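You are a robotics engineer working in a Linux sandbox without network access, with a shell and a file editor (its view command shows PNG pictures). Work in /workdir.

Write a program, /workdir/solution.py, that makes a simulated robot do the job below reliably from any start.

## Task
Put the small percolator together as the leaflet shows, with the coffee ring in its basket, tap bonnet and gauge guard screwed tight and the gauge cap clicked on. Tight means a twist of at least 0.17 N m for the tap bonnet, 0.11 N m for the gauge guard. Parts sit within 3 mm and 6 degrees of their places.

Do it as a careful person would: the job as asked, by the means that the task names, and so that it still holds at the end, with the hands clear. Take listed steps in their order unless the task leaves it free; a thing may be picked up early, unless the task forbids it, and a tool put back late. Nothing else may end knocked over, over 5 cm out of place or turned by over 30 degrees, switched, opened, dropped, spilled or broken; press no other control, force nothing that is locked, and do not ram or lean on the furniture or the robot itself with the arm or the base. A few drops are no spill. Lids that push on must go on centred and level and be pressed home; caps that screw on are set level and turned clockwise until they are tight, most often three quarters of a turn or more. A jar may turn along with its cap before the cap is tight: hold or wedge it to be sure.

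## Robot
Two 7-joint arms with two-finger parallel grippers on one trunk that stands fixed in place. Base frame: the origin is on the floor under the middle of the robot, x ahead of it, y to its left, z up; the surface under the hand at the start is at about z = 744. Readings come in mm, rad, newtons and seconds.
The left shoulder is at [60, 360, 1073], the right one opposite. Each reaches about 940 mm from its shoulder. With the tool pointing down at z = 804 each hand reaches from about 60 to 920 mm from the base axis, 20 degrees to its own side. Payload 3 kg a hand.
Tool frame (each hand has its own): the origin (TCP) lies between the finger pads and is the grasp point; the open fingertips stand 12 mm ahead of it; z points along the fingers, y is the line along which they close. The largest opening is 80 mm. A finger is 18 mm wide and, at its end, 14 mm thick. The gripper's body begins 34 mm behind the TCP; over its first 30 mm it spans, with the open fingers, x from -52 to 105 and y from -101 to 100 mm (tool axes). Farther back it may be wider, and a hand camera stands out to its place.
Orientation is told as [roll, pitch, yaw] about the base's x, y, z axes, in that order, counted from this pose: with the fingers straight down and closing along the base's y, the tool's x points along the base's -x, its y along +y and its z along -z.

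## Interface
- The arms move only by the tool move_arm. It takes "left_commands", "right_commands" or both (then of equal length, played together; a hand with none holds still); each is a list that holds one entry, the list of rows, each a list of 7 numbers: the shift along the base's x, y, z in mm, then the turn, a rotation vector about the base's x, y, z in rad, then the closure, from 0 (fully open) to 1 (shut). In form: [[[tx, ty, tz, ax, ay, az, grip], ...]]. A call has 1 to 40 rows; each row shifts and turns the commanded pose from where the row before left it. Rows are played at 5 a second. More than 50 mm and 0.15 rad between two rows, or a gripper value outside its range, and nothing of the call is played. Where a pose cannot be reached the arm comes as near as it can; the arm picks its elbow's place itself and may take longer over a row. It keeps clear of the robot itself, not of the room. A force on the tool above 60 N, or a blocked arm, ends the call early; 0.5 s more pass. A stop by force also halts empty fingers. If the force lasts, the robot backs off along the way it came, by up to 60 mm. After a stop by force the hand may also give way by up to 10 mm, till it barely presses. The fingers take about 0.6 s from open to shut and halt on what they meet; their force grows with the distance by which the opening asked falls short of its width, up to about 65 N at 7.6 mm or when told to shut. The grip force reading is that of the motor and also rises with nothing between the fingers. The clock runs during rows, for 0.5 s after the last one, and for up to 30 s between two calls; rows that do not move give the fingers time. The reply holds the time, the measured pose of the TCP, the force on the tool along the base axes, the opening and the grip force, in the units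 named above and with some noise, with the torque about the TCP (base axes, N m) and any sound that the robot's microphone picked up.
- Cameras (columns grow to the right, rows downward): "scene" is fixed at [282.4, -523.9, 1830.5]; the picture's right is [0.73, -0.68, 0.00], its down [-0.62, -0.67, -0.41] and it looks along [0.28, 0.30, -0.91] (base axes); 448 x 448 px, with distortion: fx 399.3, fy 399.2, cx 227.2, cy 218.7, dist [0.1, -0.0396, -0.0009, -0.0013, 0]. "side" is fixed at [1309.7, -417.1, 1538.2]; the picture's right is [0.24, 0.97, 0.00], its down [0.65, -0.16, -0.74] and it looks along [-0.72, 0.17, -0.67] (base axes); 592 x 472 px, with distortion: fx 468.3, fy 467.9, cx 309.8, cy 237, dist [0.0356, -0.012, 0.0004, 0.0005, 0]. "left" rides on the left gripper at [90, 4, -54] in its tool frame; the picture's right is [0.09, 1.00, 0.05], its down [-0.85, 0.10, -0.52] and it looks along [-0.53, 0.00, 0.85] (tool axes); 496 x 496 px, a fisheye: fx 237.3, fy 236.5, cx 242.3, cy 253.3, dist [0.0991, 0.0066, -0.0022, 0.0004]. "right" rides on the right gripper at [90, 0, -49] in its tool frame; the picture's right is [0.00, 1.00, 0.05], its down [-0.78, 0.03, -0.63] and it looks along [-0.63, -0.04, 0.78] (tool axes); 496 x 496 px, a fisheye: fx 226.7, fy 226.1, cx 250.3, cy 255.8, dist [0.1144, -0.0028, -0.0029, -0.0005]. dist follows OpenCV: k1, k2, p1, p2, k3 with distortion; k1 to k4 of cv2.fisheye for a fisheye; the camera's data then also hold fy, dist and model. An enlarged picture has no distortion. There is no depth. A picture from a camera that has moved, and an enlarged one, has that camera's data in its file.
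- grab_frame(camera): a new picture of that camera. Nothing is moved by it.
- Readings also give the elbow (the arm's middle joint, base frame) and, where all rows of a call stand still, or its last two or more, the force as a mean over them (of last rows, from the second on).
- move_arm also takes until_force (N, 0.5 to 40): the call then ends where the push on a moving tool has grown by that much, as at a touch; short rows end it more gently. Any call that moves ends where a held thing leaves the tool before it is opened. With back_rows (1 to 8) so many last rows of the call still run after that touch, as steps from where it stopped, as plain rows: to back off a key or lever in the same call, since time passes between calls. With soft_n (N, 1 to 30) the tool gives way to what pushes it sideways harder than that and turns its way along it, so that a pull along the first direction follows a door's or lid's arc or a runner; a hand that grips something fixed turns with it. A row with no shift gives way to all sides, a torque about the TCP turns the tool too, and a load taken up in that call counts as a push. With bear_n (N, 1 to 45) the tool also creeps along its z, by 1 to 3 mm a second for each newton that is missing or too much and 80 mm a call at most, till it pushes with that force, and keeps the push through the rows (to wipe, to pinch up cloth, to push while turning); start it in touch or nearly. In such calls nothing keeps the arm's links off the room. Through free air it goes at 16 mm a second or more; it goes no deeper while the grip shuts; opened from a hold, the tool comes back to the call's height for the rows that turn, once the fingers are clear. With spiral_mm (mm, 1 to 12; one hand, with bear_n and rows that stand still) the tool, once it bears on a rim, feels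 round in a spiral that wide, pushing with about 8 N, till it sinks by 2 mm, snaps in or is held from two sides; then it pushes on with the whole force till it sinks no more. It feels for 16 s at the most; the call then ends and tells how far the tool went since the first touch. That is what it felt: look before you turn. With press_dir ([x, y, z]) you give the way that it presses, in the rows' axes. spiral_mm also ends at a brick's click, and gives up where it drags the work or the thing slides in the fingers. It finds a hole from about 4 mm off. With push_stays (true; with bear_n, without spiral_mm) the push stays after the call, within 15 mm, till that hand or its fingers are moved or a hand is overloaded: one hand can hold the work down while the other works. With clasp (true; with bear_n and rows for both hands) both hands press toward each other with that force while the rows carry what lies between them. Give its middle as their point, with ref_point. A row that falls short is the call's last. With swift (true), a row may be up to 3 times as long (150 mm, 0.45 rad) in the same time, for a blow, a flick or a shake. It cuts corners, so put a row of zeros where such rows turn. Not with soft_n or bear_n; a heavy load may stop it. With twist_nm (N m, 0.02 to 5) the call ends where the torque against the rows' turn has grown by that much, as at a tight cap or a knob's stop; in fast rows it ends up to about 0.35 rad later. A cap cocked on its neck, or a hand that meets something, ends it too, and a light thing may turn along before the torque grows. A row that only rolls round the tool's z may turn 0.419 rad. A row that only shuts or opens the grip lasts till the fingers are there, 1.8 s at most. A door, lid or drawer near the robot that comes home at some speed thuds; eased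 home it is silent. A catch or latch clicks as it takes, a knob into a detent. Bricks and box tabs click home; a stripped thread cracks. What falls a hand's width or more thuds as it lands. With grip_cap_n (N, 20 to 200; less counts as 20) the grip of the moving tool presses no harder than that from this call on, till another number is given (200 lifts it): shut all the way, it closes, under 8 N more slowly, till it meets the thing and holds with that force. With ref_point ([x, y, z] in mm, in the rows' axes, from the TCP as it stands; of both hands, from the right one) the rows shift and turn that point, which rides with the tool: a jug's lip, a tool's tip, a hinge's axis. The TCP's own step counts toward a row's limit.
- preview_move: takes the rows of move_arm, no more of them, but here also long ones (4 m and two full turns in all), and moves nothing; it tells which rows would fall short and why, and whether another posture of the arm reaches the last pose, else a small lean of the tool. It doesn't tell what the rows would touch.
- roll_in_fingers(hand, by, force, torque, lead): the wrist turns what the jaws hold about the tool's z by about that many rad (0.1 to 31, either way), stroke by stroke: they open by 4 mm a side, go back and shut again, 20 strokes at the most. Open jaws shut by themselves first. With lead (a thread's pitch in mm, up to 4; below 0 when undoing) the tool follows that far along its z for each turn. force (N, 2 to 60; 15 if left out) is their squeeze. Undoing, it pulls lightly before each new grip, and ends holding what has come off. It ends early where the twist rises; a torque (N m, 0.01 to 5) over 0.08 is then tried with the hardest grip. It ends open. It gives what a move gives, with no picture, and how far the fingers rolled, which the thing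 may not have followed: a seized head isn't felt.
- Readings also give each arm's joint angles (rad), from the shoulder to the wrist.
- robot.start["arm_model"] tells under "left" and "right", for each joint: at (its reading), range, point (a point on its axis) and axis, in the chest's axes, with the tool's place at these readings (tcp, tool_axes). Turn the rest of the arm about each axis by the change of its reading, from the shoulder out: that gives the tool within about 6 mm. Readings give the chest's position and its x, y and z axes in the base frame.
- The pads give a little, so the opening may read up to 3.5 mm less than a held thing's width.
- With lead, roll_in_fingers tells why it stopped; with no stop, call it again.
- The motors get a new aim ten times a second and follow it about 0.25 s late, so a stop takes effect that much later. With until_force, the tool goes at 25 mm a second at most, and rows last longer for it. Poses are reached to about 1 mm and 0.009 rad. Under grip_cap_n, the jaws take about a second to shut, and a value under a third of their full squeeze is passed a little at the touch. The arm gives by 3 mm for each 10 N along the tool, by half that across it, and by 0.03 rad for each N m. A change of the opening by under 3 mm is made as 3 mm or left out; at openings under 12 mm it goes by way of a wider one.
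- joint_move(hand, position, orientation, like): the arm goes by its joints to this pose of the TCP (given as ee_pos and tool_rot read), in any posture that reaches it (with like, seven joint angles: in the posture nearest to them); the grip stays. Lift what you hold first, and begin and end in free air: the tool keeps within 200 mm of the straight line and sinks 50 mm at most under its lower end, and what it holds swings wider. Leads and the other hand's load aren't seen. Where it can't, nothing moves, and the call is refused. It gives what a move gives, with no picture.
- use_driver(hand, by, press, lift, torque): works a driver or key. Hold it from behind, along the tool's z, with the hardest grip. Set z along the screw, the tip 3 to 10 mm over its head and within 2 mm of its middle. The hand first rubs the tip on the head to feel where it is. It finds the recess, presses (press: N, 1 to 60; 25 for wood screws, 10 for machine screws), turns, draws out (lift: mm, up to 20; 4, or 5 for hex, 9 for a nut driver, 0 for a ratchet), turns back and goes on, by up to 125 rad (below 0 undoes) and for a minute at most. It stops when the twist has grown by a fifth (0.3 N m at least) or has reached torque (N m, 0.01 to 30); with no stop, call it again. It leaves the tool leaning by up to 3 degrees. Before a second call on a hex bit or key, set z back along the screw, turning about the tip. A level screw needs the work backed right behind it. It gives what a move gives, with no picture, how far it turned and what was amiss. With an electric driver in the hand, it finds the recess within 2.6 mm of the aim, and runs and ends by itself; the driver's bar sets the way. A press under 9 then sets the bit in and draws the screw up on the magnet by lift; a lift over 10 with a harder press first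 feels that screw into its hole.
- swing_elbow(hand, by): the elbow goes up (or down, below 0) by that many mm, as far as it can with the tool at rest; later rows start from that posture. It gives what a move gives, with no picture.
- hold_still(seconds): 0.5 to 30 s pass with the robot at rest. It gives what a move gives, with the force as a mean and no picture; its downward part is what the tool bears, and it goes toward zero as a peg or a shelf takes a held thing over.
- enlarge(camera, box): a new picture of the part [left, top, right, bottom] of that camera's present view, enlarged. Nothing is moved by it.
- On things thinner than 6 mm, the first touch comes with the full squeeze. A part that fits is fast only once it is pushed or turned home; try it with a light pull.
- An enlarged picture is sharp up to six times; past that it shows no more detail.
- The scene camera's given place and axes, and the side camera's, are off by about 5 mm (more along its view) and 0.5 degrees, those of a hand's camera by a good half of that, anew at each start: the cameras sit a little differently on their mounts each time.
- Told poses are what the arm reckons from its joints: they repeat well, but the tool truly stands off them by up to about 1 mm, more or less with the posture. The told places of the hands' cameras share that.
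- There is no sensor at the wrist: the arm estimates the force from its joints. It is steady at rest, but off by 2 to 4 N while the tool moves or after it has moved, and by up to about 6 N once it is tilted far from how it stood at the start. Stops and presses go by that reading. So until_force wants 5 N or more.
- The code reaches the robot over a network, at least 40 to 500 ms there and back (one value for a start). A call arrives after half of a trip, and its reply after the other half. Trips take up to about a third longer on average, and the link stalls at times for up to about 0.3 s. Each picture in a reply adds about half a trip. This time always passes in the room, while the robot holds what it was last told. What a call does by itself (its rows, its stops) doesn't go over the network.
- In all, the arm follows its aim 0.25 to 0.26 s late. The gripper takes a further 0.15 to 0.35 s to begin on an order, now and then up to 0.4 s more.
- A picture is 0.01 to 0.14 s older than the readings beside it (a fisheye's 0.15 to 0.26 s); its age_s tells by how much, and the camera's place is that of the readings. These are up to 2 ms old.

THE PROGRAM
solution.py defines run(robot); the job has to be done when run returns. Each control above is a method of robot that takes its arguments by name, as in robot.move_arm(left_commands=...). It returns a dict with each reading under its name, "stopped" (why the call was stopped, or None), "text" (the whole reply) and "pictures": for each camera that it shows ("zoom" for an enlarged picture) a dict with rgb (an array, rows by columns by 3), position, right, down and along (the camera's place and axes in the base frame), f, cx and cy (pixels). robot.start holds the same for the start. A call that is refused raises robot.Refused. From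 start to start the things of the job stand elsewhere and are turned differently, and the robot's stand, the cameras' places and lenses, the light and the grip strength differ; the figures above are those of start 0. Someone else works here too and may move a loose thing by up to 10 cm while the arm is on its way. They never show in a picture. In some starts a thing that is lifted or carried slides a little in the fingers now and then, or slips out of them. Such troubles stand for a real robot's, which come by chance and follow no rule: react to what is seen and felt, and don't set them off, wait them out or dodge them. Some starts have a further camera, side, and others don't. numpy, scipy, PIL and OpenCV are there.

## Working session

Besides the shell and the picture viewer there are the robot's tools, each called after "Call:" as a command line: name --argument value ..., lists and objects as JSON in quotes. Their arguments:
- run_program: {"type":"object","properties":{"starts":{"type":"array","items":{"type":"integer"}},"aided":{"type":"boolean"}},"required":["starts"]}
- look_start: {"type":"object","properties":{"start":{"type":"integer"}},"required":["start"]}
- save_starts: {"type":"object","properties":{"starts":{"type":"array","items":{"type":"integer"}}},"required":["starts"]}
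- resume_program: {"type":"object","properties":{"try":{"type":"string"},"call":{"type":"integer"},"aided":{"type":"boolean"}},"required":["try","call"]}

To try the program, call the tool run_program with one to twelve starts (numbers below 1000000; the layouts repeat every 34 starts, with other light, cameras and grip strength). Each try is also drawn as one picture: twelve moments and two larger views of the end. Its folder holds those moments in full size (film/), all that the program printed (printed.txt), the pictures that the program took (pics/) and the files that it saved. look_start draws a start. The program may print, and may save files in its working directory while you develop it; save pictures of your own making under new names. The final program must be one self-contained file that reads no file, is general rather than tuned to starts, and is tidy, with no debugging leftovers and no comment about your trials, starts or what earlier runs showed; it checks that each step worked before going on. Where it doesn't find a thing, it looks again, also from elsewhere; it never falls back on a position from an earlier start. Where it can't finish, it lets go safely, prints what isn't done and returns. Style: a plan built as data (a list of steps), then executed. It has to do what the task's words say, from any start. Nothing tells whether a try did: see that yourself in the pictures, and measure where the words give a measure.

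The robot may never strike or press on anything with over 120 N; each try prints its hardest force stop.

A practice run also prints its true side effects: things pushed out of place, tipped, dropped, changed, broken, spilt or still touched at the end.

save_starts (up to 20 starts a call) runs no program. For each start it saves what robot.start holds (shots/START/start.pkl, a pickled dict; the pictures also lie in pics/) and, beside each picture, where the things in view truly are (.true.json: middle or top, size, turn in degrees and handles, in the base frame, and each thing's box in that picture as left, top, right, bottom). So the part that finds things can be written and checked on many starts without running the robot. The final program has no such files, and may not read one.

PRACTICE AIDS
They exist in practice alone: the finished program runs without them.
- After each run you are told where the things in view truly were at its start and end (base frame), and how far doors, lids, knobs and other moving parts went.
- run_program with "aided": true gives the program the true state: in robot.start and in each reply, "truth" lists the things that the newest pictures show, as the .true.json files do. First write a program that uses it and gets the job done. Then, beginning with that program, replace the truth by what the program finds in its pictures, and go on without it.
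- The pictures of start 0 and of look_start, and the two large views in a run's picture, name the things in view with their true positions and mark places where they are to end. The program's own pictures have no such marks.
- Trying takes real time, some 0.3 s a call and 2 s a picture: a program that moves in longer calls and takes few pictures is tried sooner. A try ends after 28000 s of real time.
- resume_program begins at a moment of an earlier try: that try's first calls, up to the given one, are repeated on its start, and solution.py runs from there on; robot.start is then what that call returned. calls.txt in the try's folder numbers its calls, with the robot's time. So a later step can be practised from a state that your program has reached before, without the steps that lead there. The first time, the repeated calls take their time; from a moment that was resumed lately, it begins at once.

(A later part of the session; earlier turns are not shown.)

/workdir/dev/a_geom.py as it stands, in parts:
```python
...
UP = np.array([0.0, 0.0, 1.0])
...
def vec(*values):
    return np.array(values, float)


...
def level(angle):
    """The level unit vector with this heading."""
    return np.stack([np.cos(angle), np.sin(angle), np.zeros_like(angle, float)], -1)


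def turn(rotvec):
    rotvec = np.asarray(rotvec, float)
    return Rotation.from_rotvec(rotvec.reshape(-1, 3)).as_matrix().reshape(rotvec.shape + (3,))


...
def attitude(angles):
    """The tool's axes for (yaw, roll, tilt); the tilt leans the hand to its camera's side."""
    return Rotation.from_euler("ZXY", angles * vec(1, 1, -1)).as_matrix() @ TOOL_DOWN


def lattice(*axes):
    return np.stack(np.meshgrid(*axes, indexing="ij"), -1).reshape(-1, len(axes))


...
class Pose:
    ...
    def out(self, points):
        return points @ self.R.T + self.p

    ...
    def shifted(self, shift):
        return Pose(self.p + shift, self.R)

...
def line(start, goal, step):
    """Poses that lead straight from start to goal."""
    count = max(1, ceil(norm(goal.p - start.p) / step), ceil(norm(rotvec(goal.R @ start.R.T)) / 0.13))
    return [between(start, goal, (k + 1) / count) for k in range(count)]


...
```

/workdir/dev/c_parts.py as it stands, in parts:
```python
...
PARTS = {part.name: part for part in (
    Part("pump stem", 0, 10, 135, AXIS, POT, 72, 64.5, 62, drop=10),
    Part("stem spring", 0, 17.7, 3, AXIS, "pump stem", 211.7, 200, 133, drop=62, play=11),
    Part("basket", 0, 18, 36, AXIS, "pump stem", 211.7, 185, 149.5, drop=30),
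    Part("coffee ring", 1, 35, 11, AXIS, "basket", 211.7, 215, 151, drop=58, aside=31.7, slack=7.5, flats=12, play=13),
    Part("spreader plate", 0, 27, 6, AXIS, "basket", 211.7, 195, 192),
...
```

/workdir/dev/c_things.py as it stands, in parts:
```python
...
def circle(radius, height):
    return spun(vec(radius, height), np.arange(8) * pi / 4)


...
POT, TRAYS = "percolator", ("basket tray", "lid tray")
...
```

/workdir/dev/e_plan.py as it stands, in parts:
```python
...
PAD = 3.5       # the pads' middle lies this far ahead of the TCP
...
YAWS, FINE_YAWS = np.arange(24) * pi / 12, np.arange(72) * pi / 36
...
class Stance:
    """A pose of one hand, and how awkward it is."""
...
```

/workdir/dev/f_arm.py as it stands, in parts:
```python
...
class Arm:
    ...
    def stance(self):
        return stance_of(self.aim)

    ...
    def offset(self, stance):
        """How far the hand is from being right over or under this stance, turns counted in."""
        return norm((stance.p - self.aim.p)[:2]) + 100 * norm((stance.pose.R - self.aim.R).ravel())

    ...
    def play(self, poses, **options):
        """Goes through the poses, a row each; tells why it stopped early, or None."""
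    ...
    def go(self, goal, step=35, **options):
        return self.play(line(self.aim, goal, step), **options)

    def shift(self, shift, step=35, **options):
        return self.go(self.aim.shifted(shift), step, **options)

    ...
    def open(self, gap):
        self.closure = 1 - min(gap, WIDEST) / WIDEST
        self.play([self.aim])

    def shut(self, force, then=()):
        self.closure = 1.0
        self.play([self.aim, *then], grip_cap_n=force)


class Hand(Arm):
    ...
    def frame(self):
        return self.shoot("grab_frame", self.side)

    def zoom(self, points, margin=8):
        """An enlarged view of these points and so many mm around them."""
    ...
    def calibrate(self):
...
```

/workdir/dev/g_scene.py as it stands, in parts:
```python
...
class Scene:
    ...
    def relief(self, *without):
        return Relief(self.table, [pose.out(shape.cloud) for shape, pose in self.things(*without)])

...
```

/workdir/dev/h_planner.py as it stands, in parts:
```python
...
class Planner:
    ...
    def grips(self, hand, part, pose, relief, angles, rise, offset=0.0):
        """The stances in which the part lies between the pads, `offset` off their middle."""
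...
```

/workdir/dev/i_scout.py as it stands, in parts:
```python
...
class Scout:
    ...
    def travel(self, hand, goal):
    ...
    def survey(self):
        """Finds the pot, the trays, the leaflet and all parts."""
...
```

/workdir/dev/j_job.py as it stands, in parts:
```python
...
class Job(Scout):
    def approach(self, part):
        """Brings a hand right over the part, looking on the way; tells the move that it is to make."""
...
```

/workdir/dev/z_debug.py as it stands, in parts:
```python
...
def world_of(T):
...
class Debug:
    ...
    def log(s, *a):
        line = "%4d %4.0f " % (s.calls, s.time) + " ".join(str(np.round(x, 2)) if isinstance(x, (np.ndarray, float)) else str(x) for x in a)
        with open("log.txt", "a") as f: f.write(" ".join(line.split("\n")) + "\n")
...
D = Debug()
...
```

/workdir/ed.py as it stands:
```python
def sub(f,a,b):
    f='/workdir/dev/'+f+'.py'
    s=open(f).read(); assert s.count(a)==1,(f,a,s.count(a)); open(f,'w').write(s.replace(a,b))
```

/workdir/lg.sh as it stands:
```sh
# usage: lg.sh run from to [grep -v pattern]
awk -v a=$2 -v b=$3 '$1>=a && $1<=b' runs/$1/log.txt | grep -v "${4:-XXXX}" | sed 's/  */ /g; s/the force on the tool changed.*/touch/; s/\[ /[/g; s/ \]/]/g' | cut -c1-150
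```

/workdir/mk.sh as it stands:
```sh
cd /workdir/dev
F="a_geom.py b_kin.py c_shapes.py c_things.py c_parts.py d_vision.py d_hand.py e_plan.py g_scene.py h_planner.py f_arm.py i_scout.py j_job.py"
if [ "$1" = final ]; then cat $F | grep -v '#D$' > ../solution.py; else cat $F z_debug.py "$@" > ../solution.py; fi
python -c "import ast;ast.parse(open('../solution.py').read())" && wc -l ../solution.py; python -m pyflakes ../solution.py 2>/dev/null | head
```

```bash
cd /workdir && sh lg.sh 032_start93 136 175 "refine\|suspect" | cut -c1-140; echo; sh lg.sh 032_start39 155 200 "refine\|suspect\|examine" | cut -c1-140; grep "shut gap\|held coffee" runs/032_start39/log.txt | tail -22 | cut -c1-120
```

```text
 136 210 pot percolator m 0.54 s 0.47 d [0.7 0.5 0.3] lean 0.0 err [0.3 -0.3 0.5] #82
 136 210 inspect basket m 0.58 s 0.87 d [-0.9 0.2 -0.1] lean 0.1 err [0.1 -0.4 1.4] #83
 136 210 off [0.37 -0.83 -0.15] 0.06
 136 210 TRUE [0.5 -1.06 148.5] tilt 0 yaw 9.0 pot [770.15 -268.24 734.] -37.0
 136 210 STEP fit coffee ring
 136 210 plan right direct [0. 0. 0.] [0. 0. -0.] 7.0
 137 212 travel right [612.85 -450.76 919.74] [0. 0. 0.]
 141 216 examine gauge cap m 0.82 s 0.84 d [0.5 0.5 -0.5] lean 0.0 err [-0.4 0.7 0.2] #86
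 141 216 travel right [612.85 -450.76 814.74] [0. 0. 0.]
 144 218 plan right direct [0. 0. 0.] [0. 0. -0.] 3.88
 146 222 at coffee ring m 0.66 s 1.00 d [-0.1 0. 0.5] lean 0.0 err [0.2 0.2 0.6] #89
 149 226 probe -11.11 [0.41 -27.63 22.04] 47.0
 151 229 probe -3.67 [-0.33 -27.1 22.12] 47.0
 153 232 probe 3.83 [-0.26 -26.77 22.08] 47.0
 155 236 probe 11.33 [-0.28 -27.49 22.27] 47.0
 156 237 FACING 0.27 0.48
 157 238 shut gap 32.4 miss [0.4 -0.16 0.]
 158 238 held coffee ring m 0.67 s 0.82 d [0.4 0.6 0.] lean 0.7 err [0.3 -0.3 0.4] #90
 159 240 travel right [819.73 -203.43 1018.83] [-0. -0. -1.]
 161 245 held coffee ring m 0.54 s 0.83 d [0. -0. 0.] lean 0.1 err [0.6 -0.1 0.5] #91
 163 245 pot percolator m 0.59 s 0.42 d [-0.8 -0.9 -1.] lean 0.0 err [-0.9 -1.2 -0.4] #92
 163 245 travel right [769.08 -238.4 975.93] [-0. -0. -1.]
 165 248 held coffee ring m 0.69 s 0.82 d [0. -0. 0.] lean 0.1 err [0.7 -0.4 0.1] #93
 165 248 pot percolator m 0.56 s 0.69 d [0.1 0. -0.1] lean 0.0 err [-0.9 -1.2 -0.5] #94
 165 248 onto basket m 0.72 s 0.87 d [0.7 0.4 0.1] lean 0.2 err [0.1 -0.9 0.4] #95
 166 252 lowered to 202.56 floor 202.74 off [0.82 -0.17] F [-0.5 0.8 0.7]
 167 252 held coffee ring m 0.69 s 0.83 d [0.1 0.1 -0.] lean 0.1 err [0.6 0.3 0.6] #96
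 167 252 TRUE [1.3 -0.46 201.] tilt 1 yaw 45.0 pot [770.15 -268.24 734.] -37.0
 171 255 pot percolator m 0.56 s 0.71 d [0.2 0.2 0.5] lean 0.0 err [-0.7 -1. -0.] #97
 171 255 inspect coffee ring m 0.59 s 0.88 d [0.7 4.7 -0.5] lean 0.5 err [0.1 -0.5 -1.5] #98
 171 255 off [-4.18 -2.31 -0.51] 0.51
 171 255 TRUE [-3.29 -2.67 152.] tilt 0 yaw 45.0 pot [770.15 -268.24 734.] -37.0
 174 257 pot percolator m 0.60 s 0.77 d [0. 0. -0.2] lean 0.0 err [-0.7 -1. -0.3] #99
 174 257 inspect coffee ring m 0.62 s 0.95 d [0.6 4.8 -0.5] lean 0.5 err [0.1 -0.4 -1.7] #100
 174 257 off [-4.15 -2.4 -0.47] 0.47
 174 257 TRUE [-3.29 -2.67 152.] tilt 0 yaw 45.0 pot [770.15 -268.24 734.] -37.0
 174 257 STEP fit spreader plate
 174 257 plan right direct [30. 0. 0.] [30. 0. -0.] 3.71
 174 257 travel right [659.13 11.46 919.74] [30. 0. 0.]

 155 174 pot percolator m 0.53 s 0.78 d [0.6 0.2 0.4] lean 0.0 err [-1.6 0.9 -0.2] #97
 155 174 inspect basket m 0.52 s 0.91 d [0.2 -1.1 0.7] lean 0.1 err [-0.2 -0.3 0.4] #98
 155 174 off [-0.92 0.57 0.68] 0.12
 155 174 TRUE [0.92 0.71 149.5] tilt 0 yaw -145.0 pot [617.15 -122.15 730.] -135.0
 155 174 STEP fit coffee ring
 155 174 plan right direct [30. 0. 0.] [30. 0. -0.] 7.23
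 159 185 travel right [477.45 -306.12 915.49] [30. 0. 0.]
 162 189 travel right [477.45 -306.12 810.49] [30. 0. 0.]
 166 190 plan right direct [30. 0. 0.] [30. 0. -0.] 3.97
 168 195 at coffee ring m 0.68 s 1.00 d [-0. 0.1 0.5] lean 0.0 err [-0.1 0.1 0.9] #106
 171 199 probe 18.78 [-0.02 -27.32 22.58] 62.0
 173 202 probe 26.28 [-0.69 -27.19 22.79] 63.0
 175 205 probe 33.78 [0.24 -27.49 22.95] 63.0
 177 208 probe 41.28 [0.15 -27.07 22.54] 63.0
 178 210 FACING 2.09 0.11
 179 211 shut gap 31.3 miss [-0.06 -0.26 0.]
 180 211 held coffee ring m 0.77 s 0.83 d [0.4 0.8 0.1] lean 0.7 err [0.3 0.1 0.8] #107
 181 212 > move_arm stopped in row 4 (right hand): the held thing left the tool; the commanded pose is now the measured one
 181 212 TROUBLE the right arm was held up on its way (stopped in row 4 (right hand): the held thing left the tool; the commanded pose is no
 182 214 travel right [639.97 159.8 804.1] [135. 0. -1.]
 183 220 travel right [639.97 159.8 789.1] [135. 0. -1.]
 187 226 plan right direct [135. 0. 0.] [135. 0. 0.] 6.31
 188 228 travel right [640.33 158.86 915.49] [135. 0. 0.]
 197 229 FIND coffee ring [662.81 181.29 733.38] 120.0
 199 239 travel left [602.35 195.11 965.49] [-15. 0. 0.]
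 100  101   shut gap 18.0 miss [-0.6  -0.16  0.  ]
 124  134   shut gap 16.5 miss [-0.05 -0.24  0.  ]
 141  154   shut gap 17.4 miss [0.58 0.53 0.  ]
 179  211   shut gap 31.3 miss [-0.06 -0.26  0.  ]
 180  211     held coffee ring m 0.77 s 0.83 d [0.4 0.8 0.1] lean 0.7 err [0.3 0.1 0.8] #107
 275  309   shut gap 32.2 miss [-0.02  0.17 -0.  ]
 276  309     held coffee ring m 0.76 s 0.83 d [0.5 0.8 0.2] lean 0.7 err [-0.  -0.   0.9] #144
 373  406   shut gap 33.1 miss [-0.31  0.46  0.  ]
 374  406     held coffee ring m 0.73 s 0.83 d [0.9 0.6 0.6] lean 0.8 err [ 0.3 -0.5  0.6] #184
 477  512   shut gap 30.7 miss [ 0.23 -0.38  0.  ]
 478  512     held coffee ring m 0.84 s 0.82 d [0.4 0.6 0.1] lean 0.7 err [ 0.5 -0.3  0.6] #224
 563  602   shut gap 31.6 miss [-0.66 -0.04 -0.  ]
 564  602     held coffee ring m 0.57 s 0.82 d [0.8 0.5 0.1] lean 0.7 err [0.3 0.4 0.9] #262
 669  716   shut gap 27.3 miss [-1.2  -0.35  0.  ]
 697  753   shut gap 31.6 miss [-0.4  -0.53  0.  ]
 698  753     held coffee ring m 0.63 s 0.84 d [1.1 0.6 0.1] lean 0.8 err [ 0.6 -0.3  0.8] #315
 800  857   shut gap 32.8 miss [ 0.15 -0.64  0.  ]
 801  857     held coffee ring m 0.76 s 0.82 d [0.  0.8 0.2] lean 0.7 err [0.  0.3 0.6] #353
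 905  968   shut gap 31.3 miss [-0.34  0.1  -0.  ]
 906  968     held coffee ring m 0.76 s 0.82 d [0.  0.5 0.4] lean 0.6 err [-0.1 -0.4  1.5] #396
1010 1078   shut gap 31.3 miss [0.22 0.12 0.  ]
1011 1078     held coffee ring m 0.80 s 0.83 d [ 0.4 -0.2  0.1] lean 0.9 err [0.2 0.5 0.7] #437
```

```bash
cd /workdir && cat dev/e6.py; cat rs.py; cat dbg.py | head -50; ls runs/032_start93 runs/032_start93/film | head -40
```

```text
import numpy as np
from scipy.spatial.transform import Rotation as Rot
def run(robot):
    S = {"r": robot.start, "g": 1 - 48 / 80}
    def ring():
        r = robot.enlarge(camera="right", box=[100, 100, 400, 400])
        t = [t for t in r["truth"] if t["name"] == "coffee filter ring"][0]
        return np.array(t["centre"]), t["yaw"], t["tilt"]
    def mv(rows, **k):
        S["r"] = robot.move_arm(right_commands=[[[*map(float, r), S["g"]] for r in rows]], **k)
    A = {"p": np.array(robot.start["right_ee_pos"]), "R": Rot.from_euler("xyz", robot.start["right_tool_rot"])}
    def go(ps, yaw, tilt, wait=0):
        rows = []; R = Rot.from_euler("ZY", [yaw, -tilt], degrees=True)
        for p in ps:
            d = np.r_[p - A["p"], (R * A["R"].inv()).as_rotvec()]; A.update(p=p, R=R)
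            n = int(max(np.linalg.norm(d[:3]) / 10, np.linalg.norm(d[3:]) / 0.14)) + 1
            rows += [d / n] * n + [d * 0] * 2
        mv(rows + [np.zeros(6)] * wait)
    def grip(gap, **k):
        S["g"] = 1 - gap / 80; mv([np.zeros(6)], **k); return S["r"]["right_finger_gap"], S["r"]["right_grasp_force"]
    yaw0 = np.degrees(robot.start["right_tool_rot"][2])
    c, y, _ = ring(); top = c[2] + 9
    go([A["p"] + (0, 0, 30)], yaw0, -8)
    c0 = c
    for depth, tilt, wide, force in VARIANTS:
        out = []
        for rel in RELS:
            yaw = yaw0 + (y - rel - yaw0 + 15) % 30 - 15
            R = Rot.from_euler("Z", yaw, degrees=True).as_matrix(); t = np.radians(tilt)
            p = np.r_[c[:2], top - depth + 12 * np.cos(t) + 9 * abs(np.sin(t))] + 31.5 * R[:, 1] - 7 * np.sin(t) * R[:, 0]
            go([p + (0, 0, 25), p], yaw, tilt)
            g = grip(0, grip_cap_n=force)
            if g[0] < 20 or S["r"]["stopped"]: return print("lost", out)
            p = p + (c0 - c) * (1, 1, 0); go([A["p"] + (0, 0, 50), p + (0, 0, 55)], yaw, tilt, 8); c3, y3, t3 = ring()
            grip(wide); c, y, _ = ring(); wide != 44 and grip(44)
            out.append("%d g%.1f/%.0f t%d %s %d" % ((y3 - yaw + 15) % 30 - 15, *g, t3, ((c - c3) @ R).round().astype(int), y - y3))
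            if c[2] > top:
                go([p - (0, 0, 4), p + (0, 0, 50)], yaw, tilt); c, y, _ = ring(); out.append("freed %s" % (c[2] < top))
                if c[2] > top: return print("stuck", out)
        print(depth, tilt, wide, force, "|", " | ".join(out))
# usage: rs.py run action part [count] -> builds a solution that resumes at that step
import sys,pickle,base64,os
S=pickle.load(open(f'runs/{sys.argv[1]}/states.pkl','rb')); key=[k for k in S if k[0]==sys.argv[2] and sys.argv[3] in k[-1]][0]
n=int(sys.argv[4]) if len(sys.argv)>4 else 20
open('dev/xr.py','w').write(f'''
import base64
STATE = pickle.loads(base64.b64decode({base64.b64encode(pickle.dumps(S[key]))!r}))
PLAN = PLAN[[step[:2] for step in PLAN].index({key!r}):][:{n}]
def _init(self, robot):
    D.calls, st, table, poses, seated, hands = STATE
    for pic in st["pictures"].values(): pic["rgb"] = np.zeros((496, 496, 3), np.uint8)
    robot.start = {{**st, **hands[0][4], **hands[1][4]}}
    Scout.__init__(self, robot)
    self.scene.table, self.scene.poses, self.scene.seated = table, {{k: Pose(*v) for k, v in poses.items()}}, seated
    for h, (b, m, a, c, r) in zip(self.hands, hands): h.bracket, h.mount, h.aim, h.closure = Pose(*b), Pose(*m), Pose(*a), c
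Job.__init__ = _init
''')
os.system('sh mk.sh xr.py'); print('call',S[key][0])
from lib import *
def P(f): return None if f is None else Pose(*f)
class Run:
    def __init__(s,d):
        s.d=d if d.startswith('runs') else glob.glob(f'runs/{d}')[0]
        s.views,s.fits=load(s.d+'/debug.pkl')
        num=lambda g:int(os.path.basename(g).split('_')[0])
        s.files=sorted([g for g in glob.glob(s.d+'/pics/*.png') if num(g)],key=num)
    def view(s,i,extra=()):
        meta,mount,gap,tool,tr,n=s.views[i]
        f=s.files[n-1]
        v=View({**meta,'rgb':cv2.imread(f)[:,:,::-1].copy()},P(mount),[(hand_shape(gap),P(tool))]+[(SHAPES[a],P(b)) for a,b in extra])
        v.tool,v.gap,v.truth=P(tool),gap,world_of(tr) if tr else {}
        return v
    def fitting(s,k):
        tag,name,(guess,vs,doubt,things,about,reach),pose,match=s.fits[k]
        return Fitting(SHAPES[name],P(guess),[s.view(i,e) for i,e in vs],doubt,[(SHAPES[a],P(b)) for a,b in things],P(about)),reach,P(pose)
    def pic(s,k,crop=25,pose=None,which=-1,bare=False):
        F,reach,p=s.fitting(k); v=F.views[which]
        im=draw(v,[] if bare else [(F.shape,pose or p)],1,F.things,crop).copy()
        cv2.putText(im,f'#{k} {s.fits[k][0]} {s.fits[k][4]:.2f}',(3,14),0,.5,(0,255,255),1); return im
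if __name__=='__main__':
    ims=[]; crop=int(os.environ.get('CROP',40)); size=int(os.environ.get('SIZE',330))
    for a in sys.argv[1:]:
        d,ks=a.split(':'); r=Run(d)
        ims+=[r.pic(int(k.rstrip('b')),crop,bare=k.endswith('b')) for k in ks.split(',')]
    mont(ims,'v/dbg.png',min(len(ims),int(os.environ.get('COLS',4))),(size,size))
runs/032_start93:
calls.txt
debug.pkl
film
film.png
log.txt
pics
printed.txt
solution.py
states.pkl

runs/032_start93/film:
00_0s.png
01_29s.png
02_64s.png
03_121s.png
04_152s.png
05_194s.png
06_262s.png
07_330s.png
08_420s.png
09_523s.png
10_686s.png
11_839s.png
```

```bash
cd /workdir && cat > dev/xe.py <<'EOF'

def exp(self):
    scene, part = self.scene, PARTS["coffee ring"]
    for h in self.hands: h.shift(50 * UP); h.frame()
    W = world_of(D.T); scene.poses.update(W); scene.table = W[POT].p[2]
    def ring():
        hand.zoom(hand.pose.out(vec(0, -30, 30)) + circle(60, 0), 30)
        t = D.T["coffee filter ring"]; return vec(*t["centre"]), t["yaw"], t["tilt"]
    for h in self.hands: h.calibrate()
    move = self.approach(part); hand = move.hand
    pose = scene.poses[part.name]; relief = scene.relief(part.name)
    foot = pose.p[2] = np.mean([W[n].p[2] for n in ("lid", "basket", "coffee ring", "spreader plate", "gauge cap") if n in W] + [pose.p[2]])
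    c, y, _ = ring(); c0 = c
    D.log("foot", foot, "table", scene.table, c)
    rng = np.random.default_rng(int(c[0]))
    for depth, tilt, roll, roll2, n, *more in VARIANTS:
        ok = self.planner.grips(hand, replace(part, bite=18.3 - depth), pose, relief, lattice(YAWS, [rad(roll)], [rad(tilt)]), 1)
        ok = [t for t in ok if sum(abs(o.yaw - t.yaw) < 0.3 for o in ok) == 3]
        if not ok: D.log("RES", depth, tilt, roll, roll2, "no room"); continue
        yaw0 = np.degrees(min(ok, key=lambda t: t.cost + 3 * abs(t.yaw - hand.stance.yaw)).yaw); out = []
        for k in range(n):
            rel = RELS[k % len(RELS)]
            yaw = rad(yaw0 + (y - 15 - rel - yaw0 + 15) % 30 - 15); angles = vec(yaw, rad(roll), rad(tilt)); R = attitude(angles)
            p = vec(*c[:2], foot + 18.3 - depth + 8.5 * cos(rad(tilt)) + 8.85 * abs(sin(rad(tilt)))) + 31.5 * level(yaw + pi / 2) - (PAD if abs(tilt) > 1 else 8) * R[:, 2] - (0 if abs(tilt) > 1 else 4.5) * UP
            st = Stance(p, *angles); hand.open(48)
            if hand.offset(st) > 70: self.travel(hand, st.shifted(30 * UP))
            hand.play(line(hand.aim, st.shifted(25 * UP).pose, 15) + line(st.shifted(25 * UP).pose, st.pose, 7))
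            hand.shut(more[0] if more else 25); g = hand.gap
            if g < 20: out.append("miss"); hand.open(48); hand.shift(40 * UP); c, y, _ = ring(); continue
            up = Stance(p + (c0 - c) * (1, 1, 0) + (51 + 31 * sin(rad(roll2))) * UP, yaw, rad(roll + roll2), rad(tilt))
            stop = hand.play([st.shifted(h * UP).pose for h in (4, 10, 18, 30)] + line(st.shifted(30 * UP).pose, up.pose, 10) + [up.pose] * 20)
            if stop: out.append("%d g%.1f slip" % (rel, g)); hand.open(48); hand.shift(30 * UP); c, y, _ = ring(); continue
            c3, y3, t3 = ring(); g3 = hand.gap
            hand.open(more[1] if more else 43); c, y, _ = ring()
            out.append("%d g%.1f/%.1f t%d %s" % ((y3 - np.degrees(yaw)) % 30 - 15, g, g3, t3, ((c - c3) @ turn(yaw * UP))[:2].round().astype(int)))
            if c[2] > foot + 20:
                out[-1] += " JAM"
                for gap in (50, 56, 62):
                    hand.open(gap); c, y, _ = ring()
                    if c[2] < foot + 20: out[-1] += " freed %d" % gap; break
                else:
                    hand.open(46); hand.go(Stance(up.p * (1, 1, 0) + (p[2] - 3) * UP, *angles).pose, 5, until_force=8); hand.open(52); hand.shift(50 * UP); c, y, _ = ring()
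                    if c[2] > foot + 20: D.log("RES stuck", out); return
        D.log("RES", depth, tilt, roll, roll2, *more, "|", " | ".join(out))
Job.exp = exp
PLAN = [("exp",)]
EOF
cat > dev/xv.py <<'EOF'
RELS = [0, 5, -5, 0]
VARIANTS = [(d, 0, 0, 0, 4) for d in (8, 9, 10, 12, 16)] + [(10.5, 0, 0, r, 3) for r in (-10, 10)] + [(11.5, 0, r, 0, 3) for r in (-6, 6)] + [(d, t, 0, 0, 3) for d, t in ((12, 20), (15, 35))]
EOF
sh mk.sh xe.py xv.py
```

```text
2122 ../solution.py
```

Call:
run_program --starts '[93,39,49,43]' --aided true

```text
start 93: the program ran to its end; ended at 10 s after 11 calls; force stops 0; side effects: none; picture: runs/033_start93/film.png
truly, at the start (base frame, mm): pump stem middle [796.0, -68.0, 813.0], turned -119.0 degrees; stem spring middle [869.0, -115.0, 742.0], turned 65.0 degrees; coffee basket middle [792.0, 82.0, 763.0], turned -81.0 degrees; coffee filter ring middle [614.0, -483.0, 747.0], turned 47.0 degrees; spreader plate middle [659.0, 12.0, 746.0], turned -71.0 degrees; percolator lid middle [715.0, -626.0, 762.0], turned 39.0 degrees; tap seat cup middle [706.0, 146.0, 757.0], turned -104.0 degrees; tap spring middle [680.0, 164.0, 745.0], turned -22.0 degrees; sight tube middle [700.0, -501.0, 802.0], turned -66.0 degrees; tap bonnet middle [651.0, 116.0, 766.0], turned 148.0 degrees; gauge guard middle [779.0, -487.0, 801.0], turned 165.0 degrees; gauge cap middle [545.0, -611.0, 750.0], turned -15.0 degrees; basket tray middle [730.0, 37.0, 740.0], turned -104.0 degrees; small percolator middle [753.0, -291.0, 847.0], turned -37.0 degrees
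truly, at the end (base frame, mm): pump stem middle [796.0, -68.0, 813.0], turned -119.0 degrees; stem spring middle [869.0, -115.0, 742.0], turned 65.0 degrees; coffee basket middle [792.0, 82.0, 763.0], turned -81.0 degrees; coffee filter ring middle [614.0, -483.0, 747.0], turned 47.0 degrees; spreader plate middle [659.0, 12.0, 746.0], turned -71.0 degrees; percolator lid middle [715.0, -626.0, 762.0], turned 39.0 degrees; tap seat cup middle [706.0, 146.0, 757.0], turned -104.0 degrees; tap spring middle [680.0, 164.0, 745.0], turned -22.0 degrees; sight tube middle [700.0, -501.0, 802.0], turned -66.0 degrees; tap bonnet middle [651.0, 116.0, 766.0], turned 148.0 degrees; gauge guard middle [779.0, -487.0, 801.0], turned 165.0 degrees; gauge cap middle [545.0, -611.0, 750.0], turned -15.0 degrees; lid tray middle [667.0, -574.0, 746.0], turned -97.0 degrees; small percolator middle [753.0, -291.0, 847.0], turned -37.0 degrees; basket tray middle [730.0, 37.0, 740.0], turned -104.0 degrees
Traceback (most recent call last):
  File "solution.py", line 2072, in run
    try: _run(robot)
         ~~~~^^^^^^^
  File "solution.py", line 1993, in run
    getattr(job, action)(*details)
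    ~~~~~~~~~~~~~~~~~~~~^^^^^^^^^^
  File "solution.py", line 2084, in exp
    move = self.approach(part); hand = move.hand
  File "solution.py", line 1611, in approach
    if not self.review(hand, take.p, sought):
           ~~~~~~~~~~~^^^^^^^^^^^^^^^^^^^^^^
  File "solution.py", line 1564, in review
    if norm((scene.poses[tray].p - point)[:2]) < 260:
             ~~~~~~~~~~~^^^^^^
KeyError: 'lid tray'

start 39: the program ran to its end; ended at 354 s after 227 calls; force stops 0; side effects: none; picture: runs/033_start39/film.png
truly, at the start (base frame, mm): pump stem middle [678.0, 51.0, 809.0], turned 94.0 degrees; stem spring middle [503.0, 267.0, 742.0], turned -36.0 degrees; coffee basket middle [689.0, 202.0, 759.0], turned -142.0 degrees; coffee filter ring middle [495.0, -335.0, 743.0], turned 62.0 degrees; spreader plate middle [576.0, 109.0, 742.0], turned 118.0 degrees; percolator lid middle [550.0, -474.0, 758.0], turned -40.0 degrees; tap seat cup middle [576.0, 318.0, 750.0], turned -140.0 degrees; sight tube middle [614.0, -359.0, 798.0], turned 1.0 degrees; tap bonnet middle [529.0, 240.0, 762.0], turned 129.0 degrees; gauge guard middle [677.0, -369.0, 797.0], turned 144.0 degrees; gauge cap middle [415.0, -443.0, 746.0], turned 103.0 degrees; small percolator middle [597.0, -102.0, 843.0], turned -135.0 degrees; lid tray middle [546.0, -421.0, 742.0], turned -113.0 degrees; basket tray middle [628.0, 153.0, 736.0], turned -91.0 degrees
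truly, at the end (base frame, mm): pump stem middle [678.0, 51.0, 809.0], turned 94.0 degrees; stem spring middle [503.0, 267.0, 742.0], turned -36.0 degrees; coffee basket middle [689.0, 202.0, 759.0], turned -142.0 degrees; coffee filter ring middle [495.0, -335.0, 743.0], turned 57.0 degrees; spreader plate middle [576.0, 109.0, 742.0], turned 118.0 degrees; percolator lid middle [550.0, -474.0, 758.0], turned -40.0 degrees; tap seat cup middle [576.0, 318.0, 750.0], turned -140.0 degrees; sight tube middle [615.0, -359.0, 798.0], turned 1.0 degrees; tap bonnet middle [529.0, 240.0, 762.0], turned 129.0 degrees; gauge guard middle [678.0, -369.0, 797.0], turned 144.0 degrees; gauge cap middle [415.0, -443.0, 746.0], turned 103.0 degrees

start 49: the program ran to its end; ended at 483 s after 250 calls; force stops 0; side effects: none; picture: runs/033_start49/film.png
truly, at the start (base frame, mm): pump stem middle [752.0, 236.0, 817.0], turned 164.0 degrees; stem spring middle [683.0, 225.0, 750.0], turned -146.0 degrees; coffee basket middle [732.0, 366.0, 767.0], turned 178.0 degrees; coffee filter ring middle [663.0, -207.0, 751.0], turned 148.0 degrees; spreader plate middle [600.0, 266.0, 750.0], turned 76.0 degrees; percolator lid middle [768.0, -322.0, 766.0], turned 48.0 degrees; tap seat cup middle [634.0, 409.0, 761.0], turned 164.0 degrees; tap spring middle [605.0, 395.0, 749.0], turned -158.0 degrees; sight tube middle [759.0, -167.0, 806.0], turned 27.0 degrees; tap bonnet middle [549.0, 403.0, 760.0], turned -51.0 degrees; gauge guard middle [829.0, -160.0, 805.0], turned -38.0 degrees; gauge cap middle [622.0, -292.0, 754.0], turned -16.0 degrees; basket tray middle [664.0, 323.0, 744.0], turned -91.0 degrees; small percolator middle [760.0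, 21.0, 851.0], turned -76.0 degrees; lid tray middle [739.0, -269.0, 750.0], turned -84.0 degrees
truly, at the end (base frame, mm): pump stem middle [752.0, 236.0, 817.0], turned 164.0 degrees; stem spring middle [683.0, 225.0, 750.0], turned -146.0 degrees; coffee basket middle [732.0, 366.0, 767.0], turned 178.0 degrees; coffee filter ring middle [661.0, -207.0, 751.0], turned 158.0 degrees; spreader plate middle [600.0, 266.0, 750.0], turned 76.0 degrees; percolator lid middle [768.0, -322.0, 766.0], turned 48.0 degrees; tap seat cup middle [634.0, 409.0, 761.0], turned 164.0 degrees; tap spring middle [605.0, 395.0, 749.0], turned -158.0 degrees; sight tube middle [759.0, -167.0, 806.0], turned 27.0 degrees; tap bonnet middle [549.0, 403.0, 760.0], turned -51.0 degrees; gauge guard middle [829.0, -160.0, 805.0], turned -38.0 degrees; gauge cap middle [622.0, -292.0, 754.0], turned -16.0 degrees

start 43: the program ran to its end; ended at 11 s after 11 calls; force stops 0; side effects: none; picture: runs/033_start43/film.png
truly, at the start (base frame, mm): pump stem middle [731.0, -142.0, 813.0], turned -84.0 degrees; stem spring middle [673.0, -162.0, 746.0], turned -134.0 degrees; coffee basket middle [698.0, -7.0, 762.0], turned 90.0 degrees; coffee filter ring middle [507.0, -521.0, 747.0], turned -29.0 degrees; spreader plate middle [590.0, -106.0, 746.0], turned 1.0 degrees; percolator lid middle [563.0, -682.0, 761.0], turned 36.0 degrees; tap seat cup middle [714.0, -93.0, 757.0], turned 5.0 degrees; tap spring middle [745.0, -106.0, 745.0], turned 47.0 degrees; sight tube middle [605.0, -552.0, 801.0], turned -123.0 degrees; tap bonnet middle [568.0, 66.0, 754.0], turned 86.0 degrees; gauge guard middle [656.0, -565.0, 800.0], turned 162.0 degrees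; gauge cap middle [410.0, -647.0, 750.0], turned 82.0 degrees; basket tray middle [652.0, -47.0, 740.0], turned -97.0 degrees; small percolator middle [692.0, -357.0, 846.0], turned -73.0 degrees
truly, at the end (base frame, mm): pump stem middle [731.0, -142.0, 813.0], turned -84.0 degrees; stem spring middle [673.0, -162.0, 746.0], turned -134.0 degrees; coffee basket middle [698.0, -7.0, 762.0], turned 90.0 degrees; coffee filter ring middle [507.0, -521.0, 747.0], turned -29.0 degrees; spreader plate middle [590.0, -106.0, 746.0], turned 1.0 degrees; percolator lid middle [563.0, -682.0, 761.0], turned 36.0 degrees; tap seat cup middle [714.0, -93.0, 757.0], turned 5.0 degrees; tap spring middle [745.0, -106.0, 745.0], turned 47.0 degrees; sight tube middle [605.0, -552.0, 801.0], turned -123.0 degrees; tap bonnet middle [568.0, 66.0, 754.0], turned 86.0 degrees; gauge guard middle [656.0, -565.0, 800.0], turned 162.0 degrees; gauge cap middle [410.0, -647.0, 750.0], turned 82.0 degrees; lid tray middle [546.0, -608.0, 746.0], turned -120.0 degrees; small percolator middle [692.0, -357.0, 846.0], turned -73.0 degrees; basket tray middle [652.0, -47.0, 740.0], turned -97.0 degrees
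Traceback (most recent call last):
  File "solution.py", line 2072, in run
    try: _run(robot)
         ~~~~^^^^^^^
  File "solution.py", line 1993, in run
    getattr(job, action)(*details)
    ~~~~~~~~~~~~~~~~~~~~^^^^^^^^^^
  File "solution.py", line 2084, in exp
    move = self.approach(part); hand = move.hand
  File "solution.py", line 1611, in approach
    if not self.review(hand, take.p, sought):
           ~~~~~~~~~~~^^^^^^^^^^^^^^^^^^^^^^
  File "solution.py", line 1564, in review
    if norm((scene.poses[tray].p - point)[:2]) < 260:
             ~~~~~~~~~~~^^^^^^
KeyError: 'lid tray'
```

```bash
cd /workdir && for s in 39 49; do echo $s; grep -h "RES\|foot" runs/033_start$s/log.txt | cut -c11- | sed 's/  */ /g; s/\[ /[/g'; done
```

```text
39
foot 734.22 table 730.0 [495. -335. 743.]
RES 8 0 0 0 | 0 g32.8 slip | 5 g32.8 slip | -5 g32.2 slip | 0 g33.1 slip
RES 9 0 0 0 | 0 g33.6 slip | 5 g32.5 slip | -5 g32.8 slip | 0 g33.3 slip
RES 10 0 0 0 | 0 g34.2/34.2 t0 [0 0] | 6 g35.1/35.1 t0 [0 0] | -4 g34.8/34.8 t0 [0 0] | 0 g34.2/34.2 t0 [0 0]
RES 12 0 0 0 | -1 g34.2/34.2 t0 [0 0] | 4 g34.8/34.8 t0 [0 0] | -4 g34.8/34.8 t0 [-1 1] | -1 g34.2/34.2 t0 [0 0]
RES 16 0 0 0 | -1 g34.2/34.2 t0 [0 0] | 4 g34.8/34.8 t0 [0 0] | -5 g35.1/35.1 t0 [-1 2] | 0 g34.2/34.2 t0 [-1 -1]
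RES 10.5 0 0 -10 | -1 g34.2/34.2 t10 [0 -1] | 4 g34.8/34.5 t10 [-1 -1] | -5 g35.1/35.1 t10 [-1 -1]
RES 10.5 0 0 10 | 0 g34.2/33.9 t14 [0 1] | 3 g34.5/34.5 t10 [0 1] | -5 g35.1/35.1 t10 [-1 1]
RES 11.5 0 -6 0 no room
RES 11.5 0 6 0 | 0 g33.9/33.1 t4 [0 0] | 4 g34.5/34.5 t0 [0 0] | -6 g34.8/34.8 t0 [0 0]
RES 12 20 0 0 no room
RES 15 35 0 0 no room
49
foot 742.18 table 738.0 [663. -207. 751.]
RES 8 0 0 0 | 0 g32.7/32.7 t0 [1 1] | 5 g33.6/33.6 t0 [0 0] | -5 g33.1/32.9 t0 [-1 0] | 0 g32.4/32.4 t0 [-2 3]
RES 9 0 0 0 | 0 g32.9/32.9 t0 [0 0] | 4 g33.1/33.1 t0 [0 1] | -4 g34.3/34.3 t0 [-1 2] | 0 g32.9/32.7 t0 [0 0]
RES 10 0 0 0 | 0 g33.8/33.6 t0 [-1 1] | 5 g34.5/34.5 t0 [0 0] | -5 g34.7/34.7 t1 [-1 4] | 0 g33.8/33.8 t0 [-1 1]
RES 12 0 0 0 | 0 g33.8/33.8 t0 [1 1] | 3 g34.3/34.3 t0 [2 2] | -4 g34.5/34.3 t0 [0 3] | 0 g33.8/33.8 t0 [-2 2]
RES 16 0 0 0 | 0 g34.0/33.8 t0 [-1 1] | 4 g34.5/34.5 t0 [-2 5] | -6 g35.0/35.0 t1 [-2 1] | 0 g34.0/34.0 t0 [-3 1]
RES 10.5 0 0 -10 | 0 g33.8/33.8 t9 [-2 1] | 4 g34.3/34.3 t10 [1 0] | -5 g34.5/34.5 t10 [0 1]
RES 10.5 0 0 10 | 0 g33.8/33.8 t10 [-2 3] | 4 g34.3/34.3 t10 [2 3] | -4 g34.3/34.3 t10 [-1 3]
RES 11.5 0 -6 0 no room
RES 11.5 0 6 0 | 0 g33.6/33.6 t0 [2 1] | 3 g34.0/34.0 t0 [2 2] | -4 g34.3/34.3 t0 [1 8]
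RES 12 20 0 0 | 2 g32.9/32.9 t0 [-1 0] | 5 g32.9/32.9 t1 [0 0] | -3 g33.4/33.4 t0 [0 0]
RES 15 35 0 0 no room
```

```bash
cd /workdir && python3 - <<'EOF'
from ed import sub
sub('xe','''    for h in self.hands: h.shift(50 * UP); h.frame()
    W = world_of(D.T); scene.poses.update(W); scene.table = W[POT].p[2]''','''    self.survey()
    W = world_of(D.T); scene.table = W[POT].p[2]''')
sub('xe','''    for h in self.hands: h.calibrate()
''','')
EOF
cat > dev/xv.py <<'EOF'
RELS = [14, 0, -12, 7, 12]
VARIANTS = [(d, t, 0, 0, 5) for d, t in ((11, -8), (11.5, -15), (13.5, -15), (12, -22), (14.5, -22), (13, -29), (12, -36), (15, -36), (14, -45))]
EOF
sh mk.sh xe.py xv.py
```

```text
2121 ../solution.py
```

Call:
run_program --starts '[93,39,49,43]' --aided true

```text
start 93: the program ran to its end; ended at 626 s after 376 calls; force stops 0; side effects: none; picture: runs/034_start93/film.png
truly, at the start (base frame, mm): pump stem middle [796.0, -68.0, 813.0], turned -119.0 degrees; stem spring middle [869.0, -115.0, 742.0], turned 65.0 degrees; coffee basket middle [792.0, 82.0, 763.0], turned -81.0 degrees; coffee filter ring middle [614.0, -483.0, 747.0], turned 47.0 degrees; spreader plate middle [659.0, 12.0, 746.0], turned -71.0 degrees; percolator lid middle [715.0, -626.0, 762.0], turned 39.0 degrees; tap seat cup middle [706.0, 146.0, 757.0], turned -104.0 degrees; tap spring middle [680.0, 164.0, 745.0], turned -22.0 degrees; sight tube middle [700.0, -501.0, 802.0], turned -66.0 degrees; tap bonnet middle [651.0, 116.0, 766.0], turned 148.0 degrees; gauge guard middle [779.0, -487.0, 801.0], turned 165.0 degrees; gauge cap middle [545.0, -611.0, 750.0], turned -15.0 degrees; basket tray middle [730.0, 37.0, 740.0], turned -104.0 degrees; small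 percolator middle [753.0, -291.0, 847.0], turned -37.0 degrees
truly, at the end (base frame, mm): pump stem middle [796.0, -68.0, 813.0], turned -119.0 degrees; stem spring middle [869.0, -115.0, 742.0], turned 65.0 degrees; coffee basket middle [792.0, 82.0, 763.0], turned -81.0 degrees; coffee filter ring middle [615.0, -483.0, 747.0], turned -44.0 degrees; spreader plate middle [659.0, 12.0, 746.0], turned -71.0 degrees; percolator lid middle [715.0, -626.0, 762.0], turned 39.0 degrees; tap seat cup middle [706.0, 146.0, 757.0], turned -104.0 degrees; tap spring middle [680.0, 164.0, 745.0], turned -22.0 degrees; sight tube middle [700.0, -501.0, 802.0], turned -66.0 degrees; tap bonnet middle [651.0, 116.0, 766.0], turned 148.0 degrees; gauge guard middle [779.0, -487.0, 801.0], turned 165.0 degrees; gauge cap middle [545.0, -611.0, 750.0], turned -15.0 degrees

start 39: the program ran to its end; ended at 370 s after 258 calls; force stops 0; side effects: none; picture: runs/034_start39/film.png
truly, at the start (base frame, mm): pump stem middle [678.0, 51.0, 809.0], turned 94.0 degrees; stem spring middle [503.0, 267.0, 742.0], turned -36.0 degrees; coffee basket middle [689.0, 202.0, 759.0], turned -142.0 degrees; coffee filter ring middle [495.0, -335.0, 743.0], turned 62.0 degrees; spreader plate middle [576.0, 109.0, 742.0], turned 118.0 degrees; percolator lid middle [550.0, -474.0, 758.0], turned -40.0 degrees; tap seat cup middle [576.0, 318.0, 750.0], turned -140.0 degrees; sight tube middle [614.0, -359.0, 798.0], turned 1.0 degrees; tap bonnet middle [529.0, 240.0, 762.0], turned 129.0 degrees; gauge guard middle [677.0, -369.0, 797.0], turned 144.0 degrees; gauge cap middle [415.0, -443.0, 746.0], turned 103.0 degrees; small percolator middle [597.0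, -102.0, 843.0], turned -135.0 degrees; lid tray middle [546.0, -421.0, 742.0], turned -113.0 degrees; basket tray middle [628.0, 153.0, 736.0], turned -91.0 degrees
truly, at the end (base frame, mm): pump stem middle [678.0, 51.0, 809.0], turned 94.0 degrees; stem spring middle [503.0, 267.0, 742.0], turned -36.0 degrees; coffee basket middle [689.0, 202.0, 759.0], turned -142.0 degrees; coffee filter ring middle [497.0, -336.0, 743.0], turned 15.0 degrees; spreader plate middle [576.0, 109.0, 742.0], turned 118.0 degrees; percolator lid middle [551.0, -475.0, 758.0], turned -40.0 degrees; tap seat cup middle [576.0, 318.0, 750.0], turned -140.0 degrees; tap spring middle [751.0, 127.0, 741.0], turned -129.0 degrees; sight tube middle [616.0, -360.0, 798.0], turned 1.0 degrees; tap bonnet middle [529.0, 240.0, 762.0], turned 129.0 degrees; gauge guard middle [679.0, -370.0, 797.0], turned 144.0 degrees; gauge cap middle [415.0, -444.0, 746.0], turned 103.0 degrees

start 49: the program ran to its end; ended at 569 s after 323 calls; force stops 0; side effects: none; picture: runs/034_start49/film.png
truly, at the start (base frame, mm): pump stem middle [752.0, 236.0, 817.0], turned 164.0 degrees; stem spring middle [683.0, 225.0, 750.0], turned -146.0 degrees; coffee basket middle [732.0, 366.0, 767.0], turned 178.0 degrees; coffee filter ring middle [663.0, -207.0, 751.0], turned 148.0 degrees; spreader plate middle [600.0, 266.0, 750.0], turned 76.0 degrees; percolator lid middle [768.0, -322.0, 766.0], turned 48.0 degrees; tap seat cup middle [634.0, 409.0, 761.0], turned 164.0 degrees; tap spring middle [605.0, 395.0, 749.0], turned -158.0 degrees; sight tube middle [759.0, -167.0, 806.0], turned 27.0 degrees; tap bonnet middle [549.0, 403.0, 760.0], turned -51.0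 degrees; gauge guard middle [829.0, -160.0, 805.0], turned -38.0 degrees; gauge cap middle [622.0, -292.0, 754.0], turned -16.0 degrees; basket tray middle [664.0, 323.0, 744.0], turned -91.0 degrees; small percolator middle [760.0, 21.0, 851.0], turned -76.0 degrees; lid tray middle [739.0, -269.0, 750.0], turned -84.0 degrees
truly, at the end (base frame, mm): pump stem middle [752.0, 236.0, 817.0], turned 164.0 degrees; stem spring middle [683.0, 225.0, 750.0], turned -146.0 degrees; coffee basket middle [732.0, 366.0, 767.0], turned 178.0 degrees; coffee filter ring middle [666.0, -204.0, 751.0], turned 115.0 degrees; spreader plate middle [600.0, 266.0, 750.0], turned 76.0 degrees; percolator lid middle [768.0, -323.0, 766.0], turned 48.0 degrees; tap seat cup middle [634.0, 409.0, 761.0], turned 164.0 degrees; tap spring middle [605.0, 395.0, 749.0], turned -158.0 degrees; sight tube middle [759.0, -167.0, 806.0], turned 27.0 degrees; tap bonnet middle [549.0, 403.0, 760.0], turned -51.0 degrees; gauge guard middle [829.0, -160.0, 805.0], turned -38.0 degrees; gauge cap middle [622.0, -292.0, 754.0], turned -16.0 degrees

start 43: the program ran to its end; ended at 671 s after 366 calls; force stops 0; side effects: none; picture: runs/034_start43/film.png
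truly, at the start (base frame, mm): pump stem middle [731.0, -142.0, 813.0], turned -84.0 degrees; stem spring middle [673.0, -162.0, 746.0], turned -134.0 degrees; coffee basket middle [698.0, -7.0, 762.0], turned 90.0 degrees; coffee filter ring middle [507.0, -521.0, 747.0], turned -29.0 degrees; spreader plate middle [590.0, -106.0, 746.0], turned 1.0 degrees; percolator lid middle [563.0, -682.0, 761.0], turned 36.0 degrees; tap seat cup middle [714.0, -93.0, 757.0], turned 5.0 degrees; tap spring middle [745.0, -106.0, 745.0], turned 47.0 degrees; sight tube middle [605.0, -552.0, 801.0], turned -123.0 degrees; tap bonnet middle [568.0, 66.0, 754.0], turned 86.0 degrees; gauge guard middle [656.0, -565.0, 800.0], turned 162.0 degrees; gauge cap middle [410.0, -647.0, 750.0], turned 82.0 degrees; basket tray middle [652.0, -47.0, 740.0], turned -97.0 degrees; small percolator middle [692.0, -357.0, 846.0], turned -73.0 degrees
truly, at the end (base frame, mm): pump stem middle [731.0, -142.0, 813.0], turned -84.0 degrees; stem spring middle [673.0, -162.0, 746.0], turned -134.0 degrees; coffee basket middle [698.0, -7.0, 762.0], turned 90.0 degrees; coffee filter ring middle [507.0, -519.0, 747.0], turned -109.0 degrees; spreader plate middle [590.0, -106.0, 746.0], turned 1.0 degrees; percolator lid middle [563.0, -681.0, 761.0], turned 35.0 degrees; tap seat cup middle [714.0, -93.0, 757.0], turned 5.0 degrees; tap spring middle [745.0, -106.0, 745.0], turned 47.0 degrees; sight tube middle [606.0, -550.0, 801.0], turned -124.0 degrees; tap bonnet middle [568.0, 66.0, 754.0], turned 86.0 degrees; gauge guard middle [658.0, -564.0, 800.0], turned 162.0 degrees; gauge cap middle [411.0, -645.0, 750.0], turned 81.0 degrees; lid tray middle [548.0, -606.0, 746.0],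 turned -121.0 degrees
```

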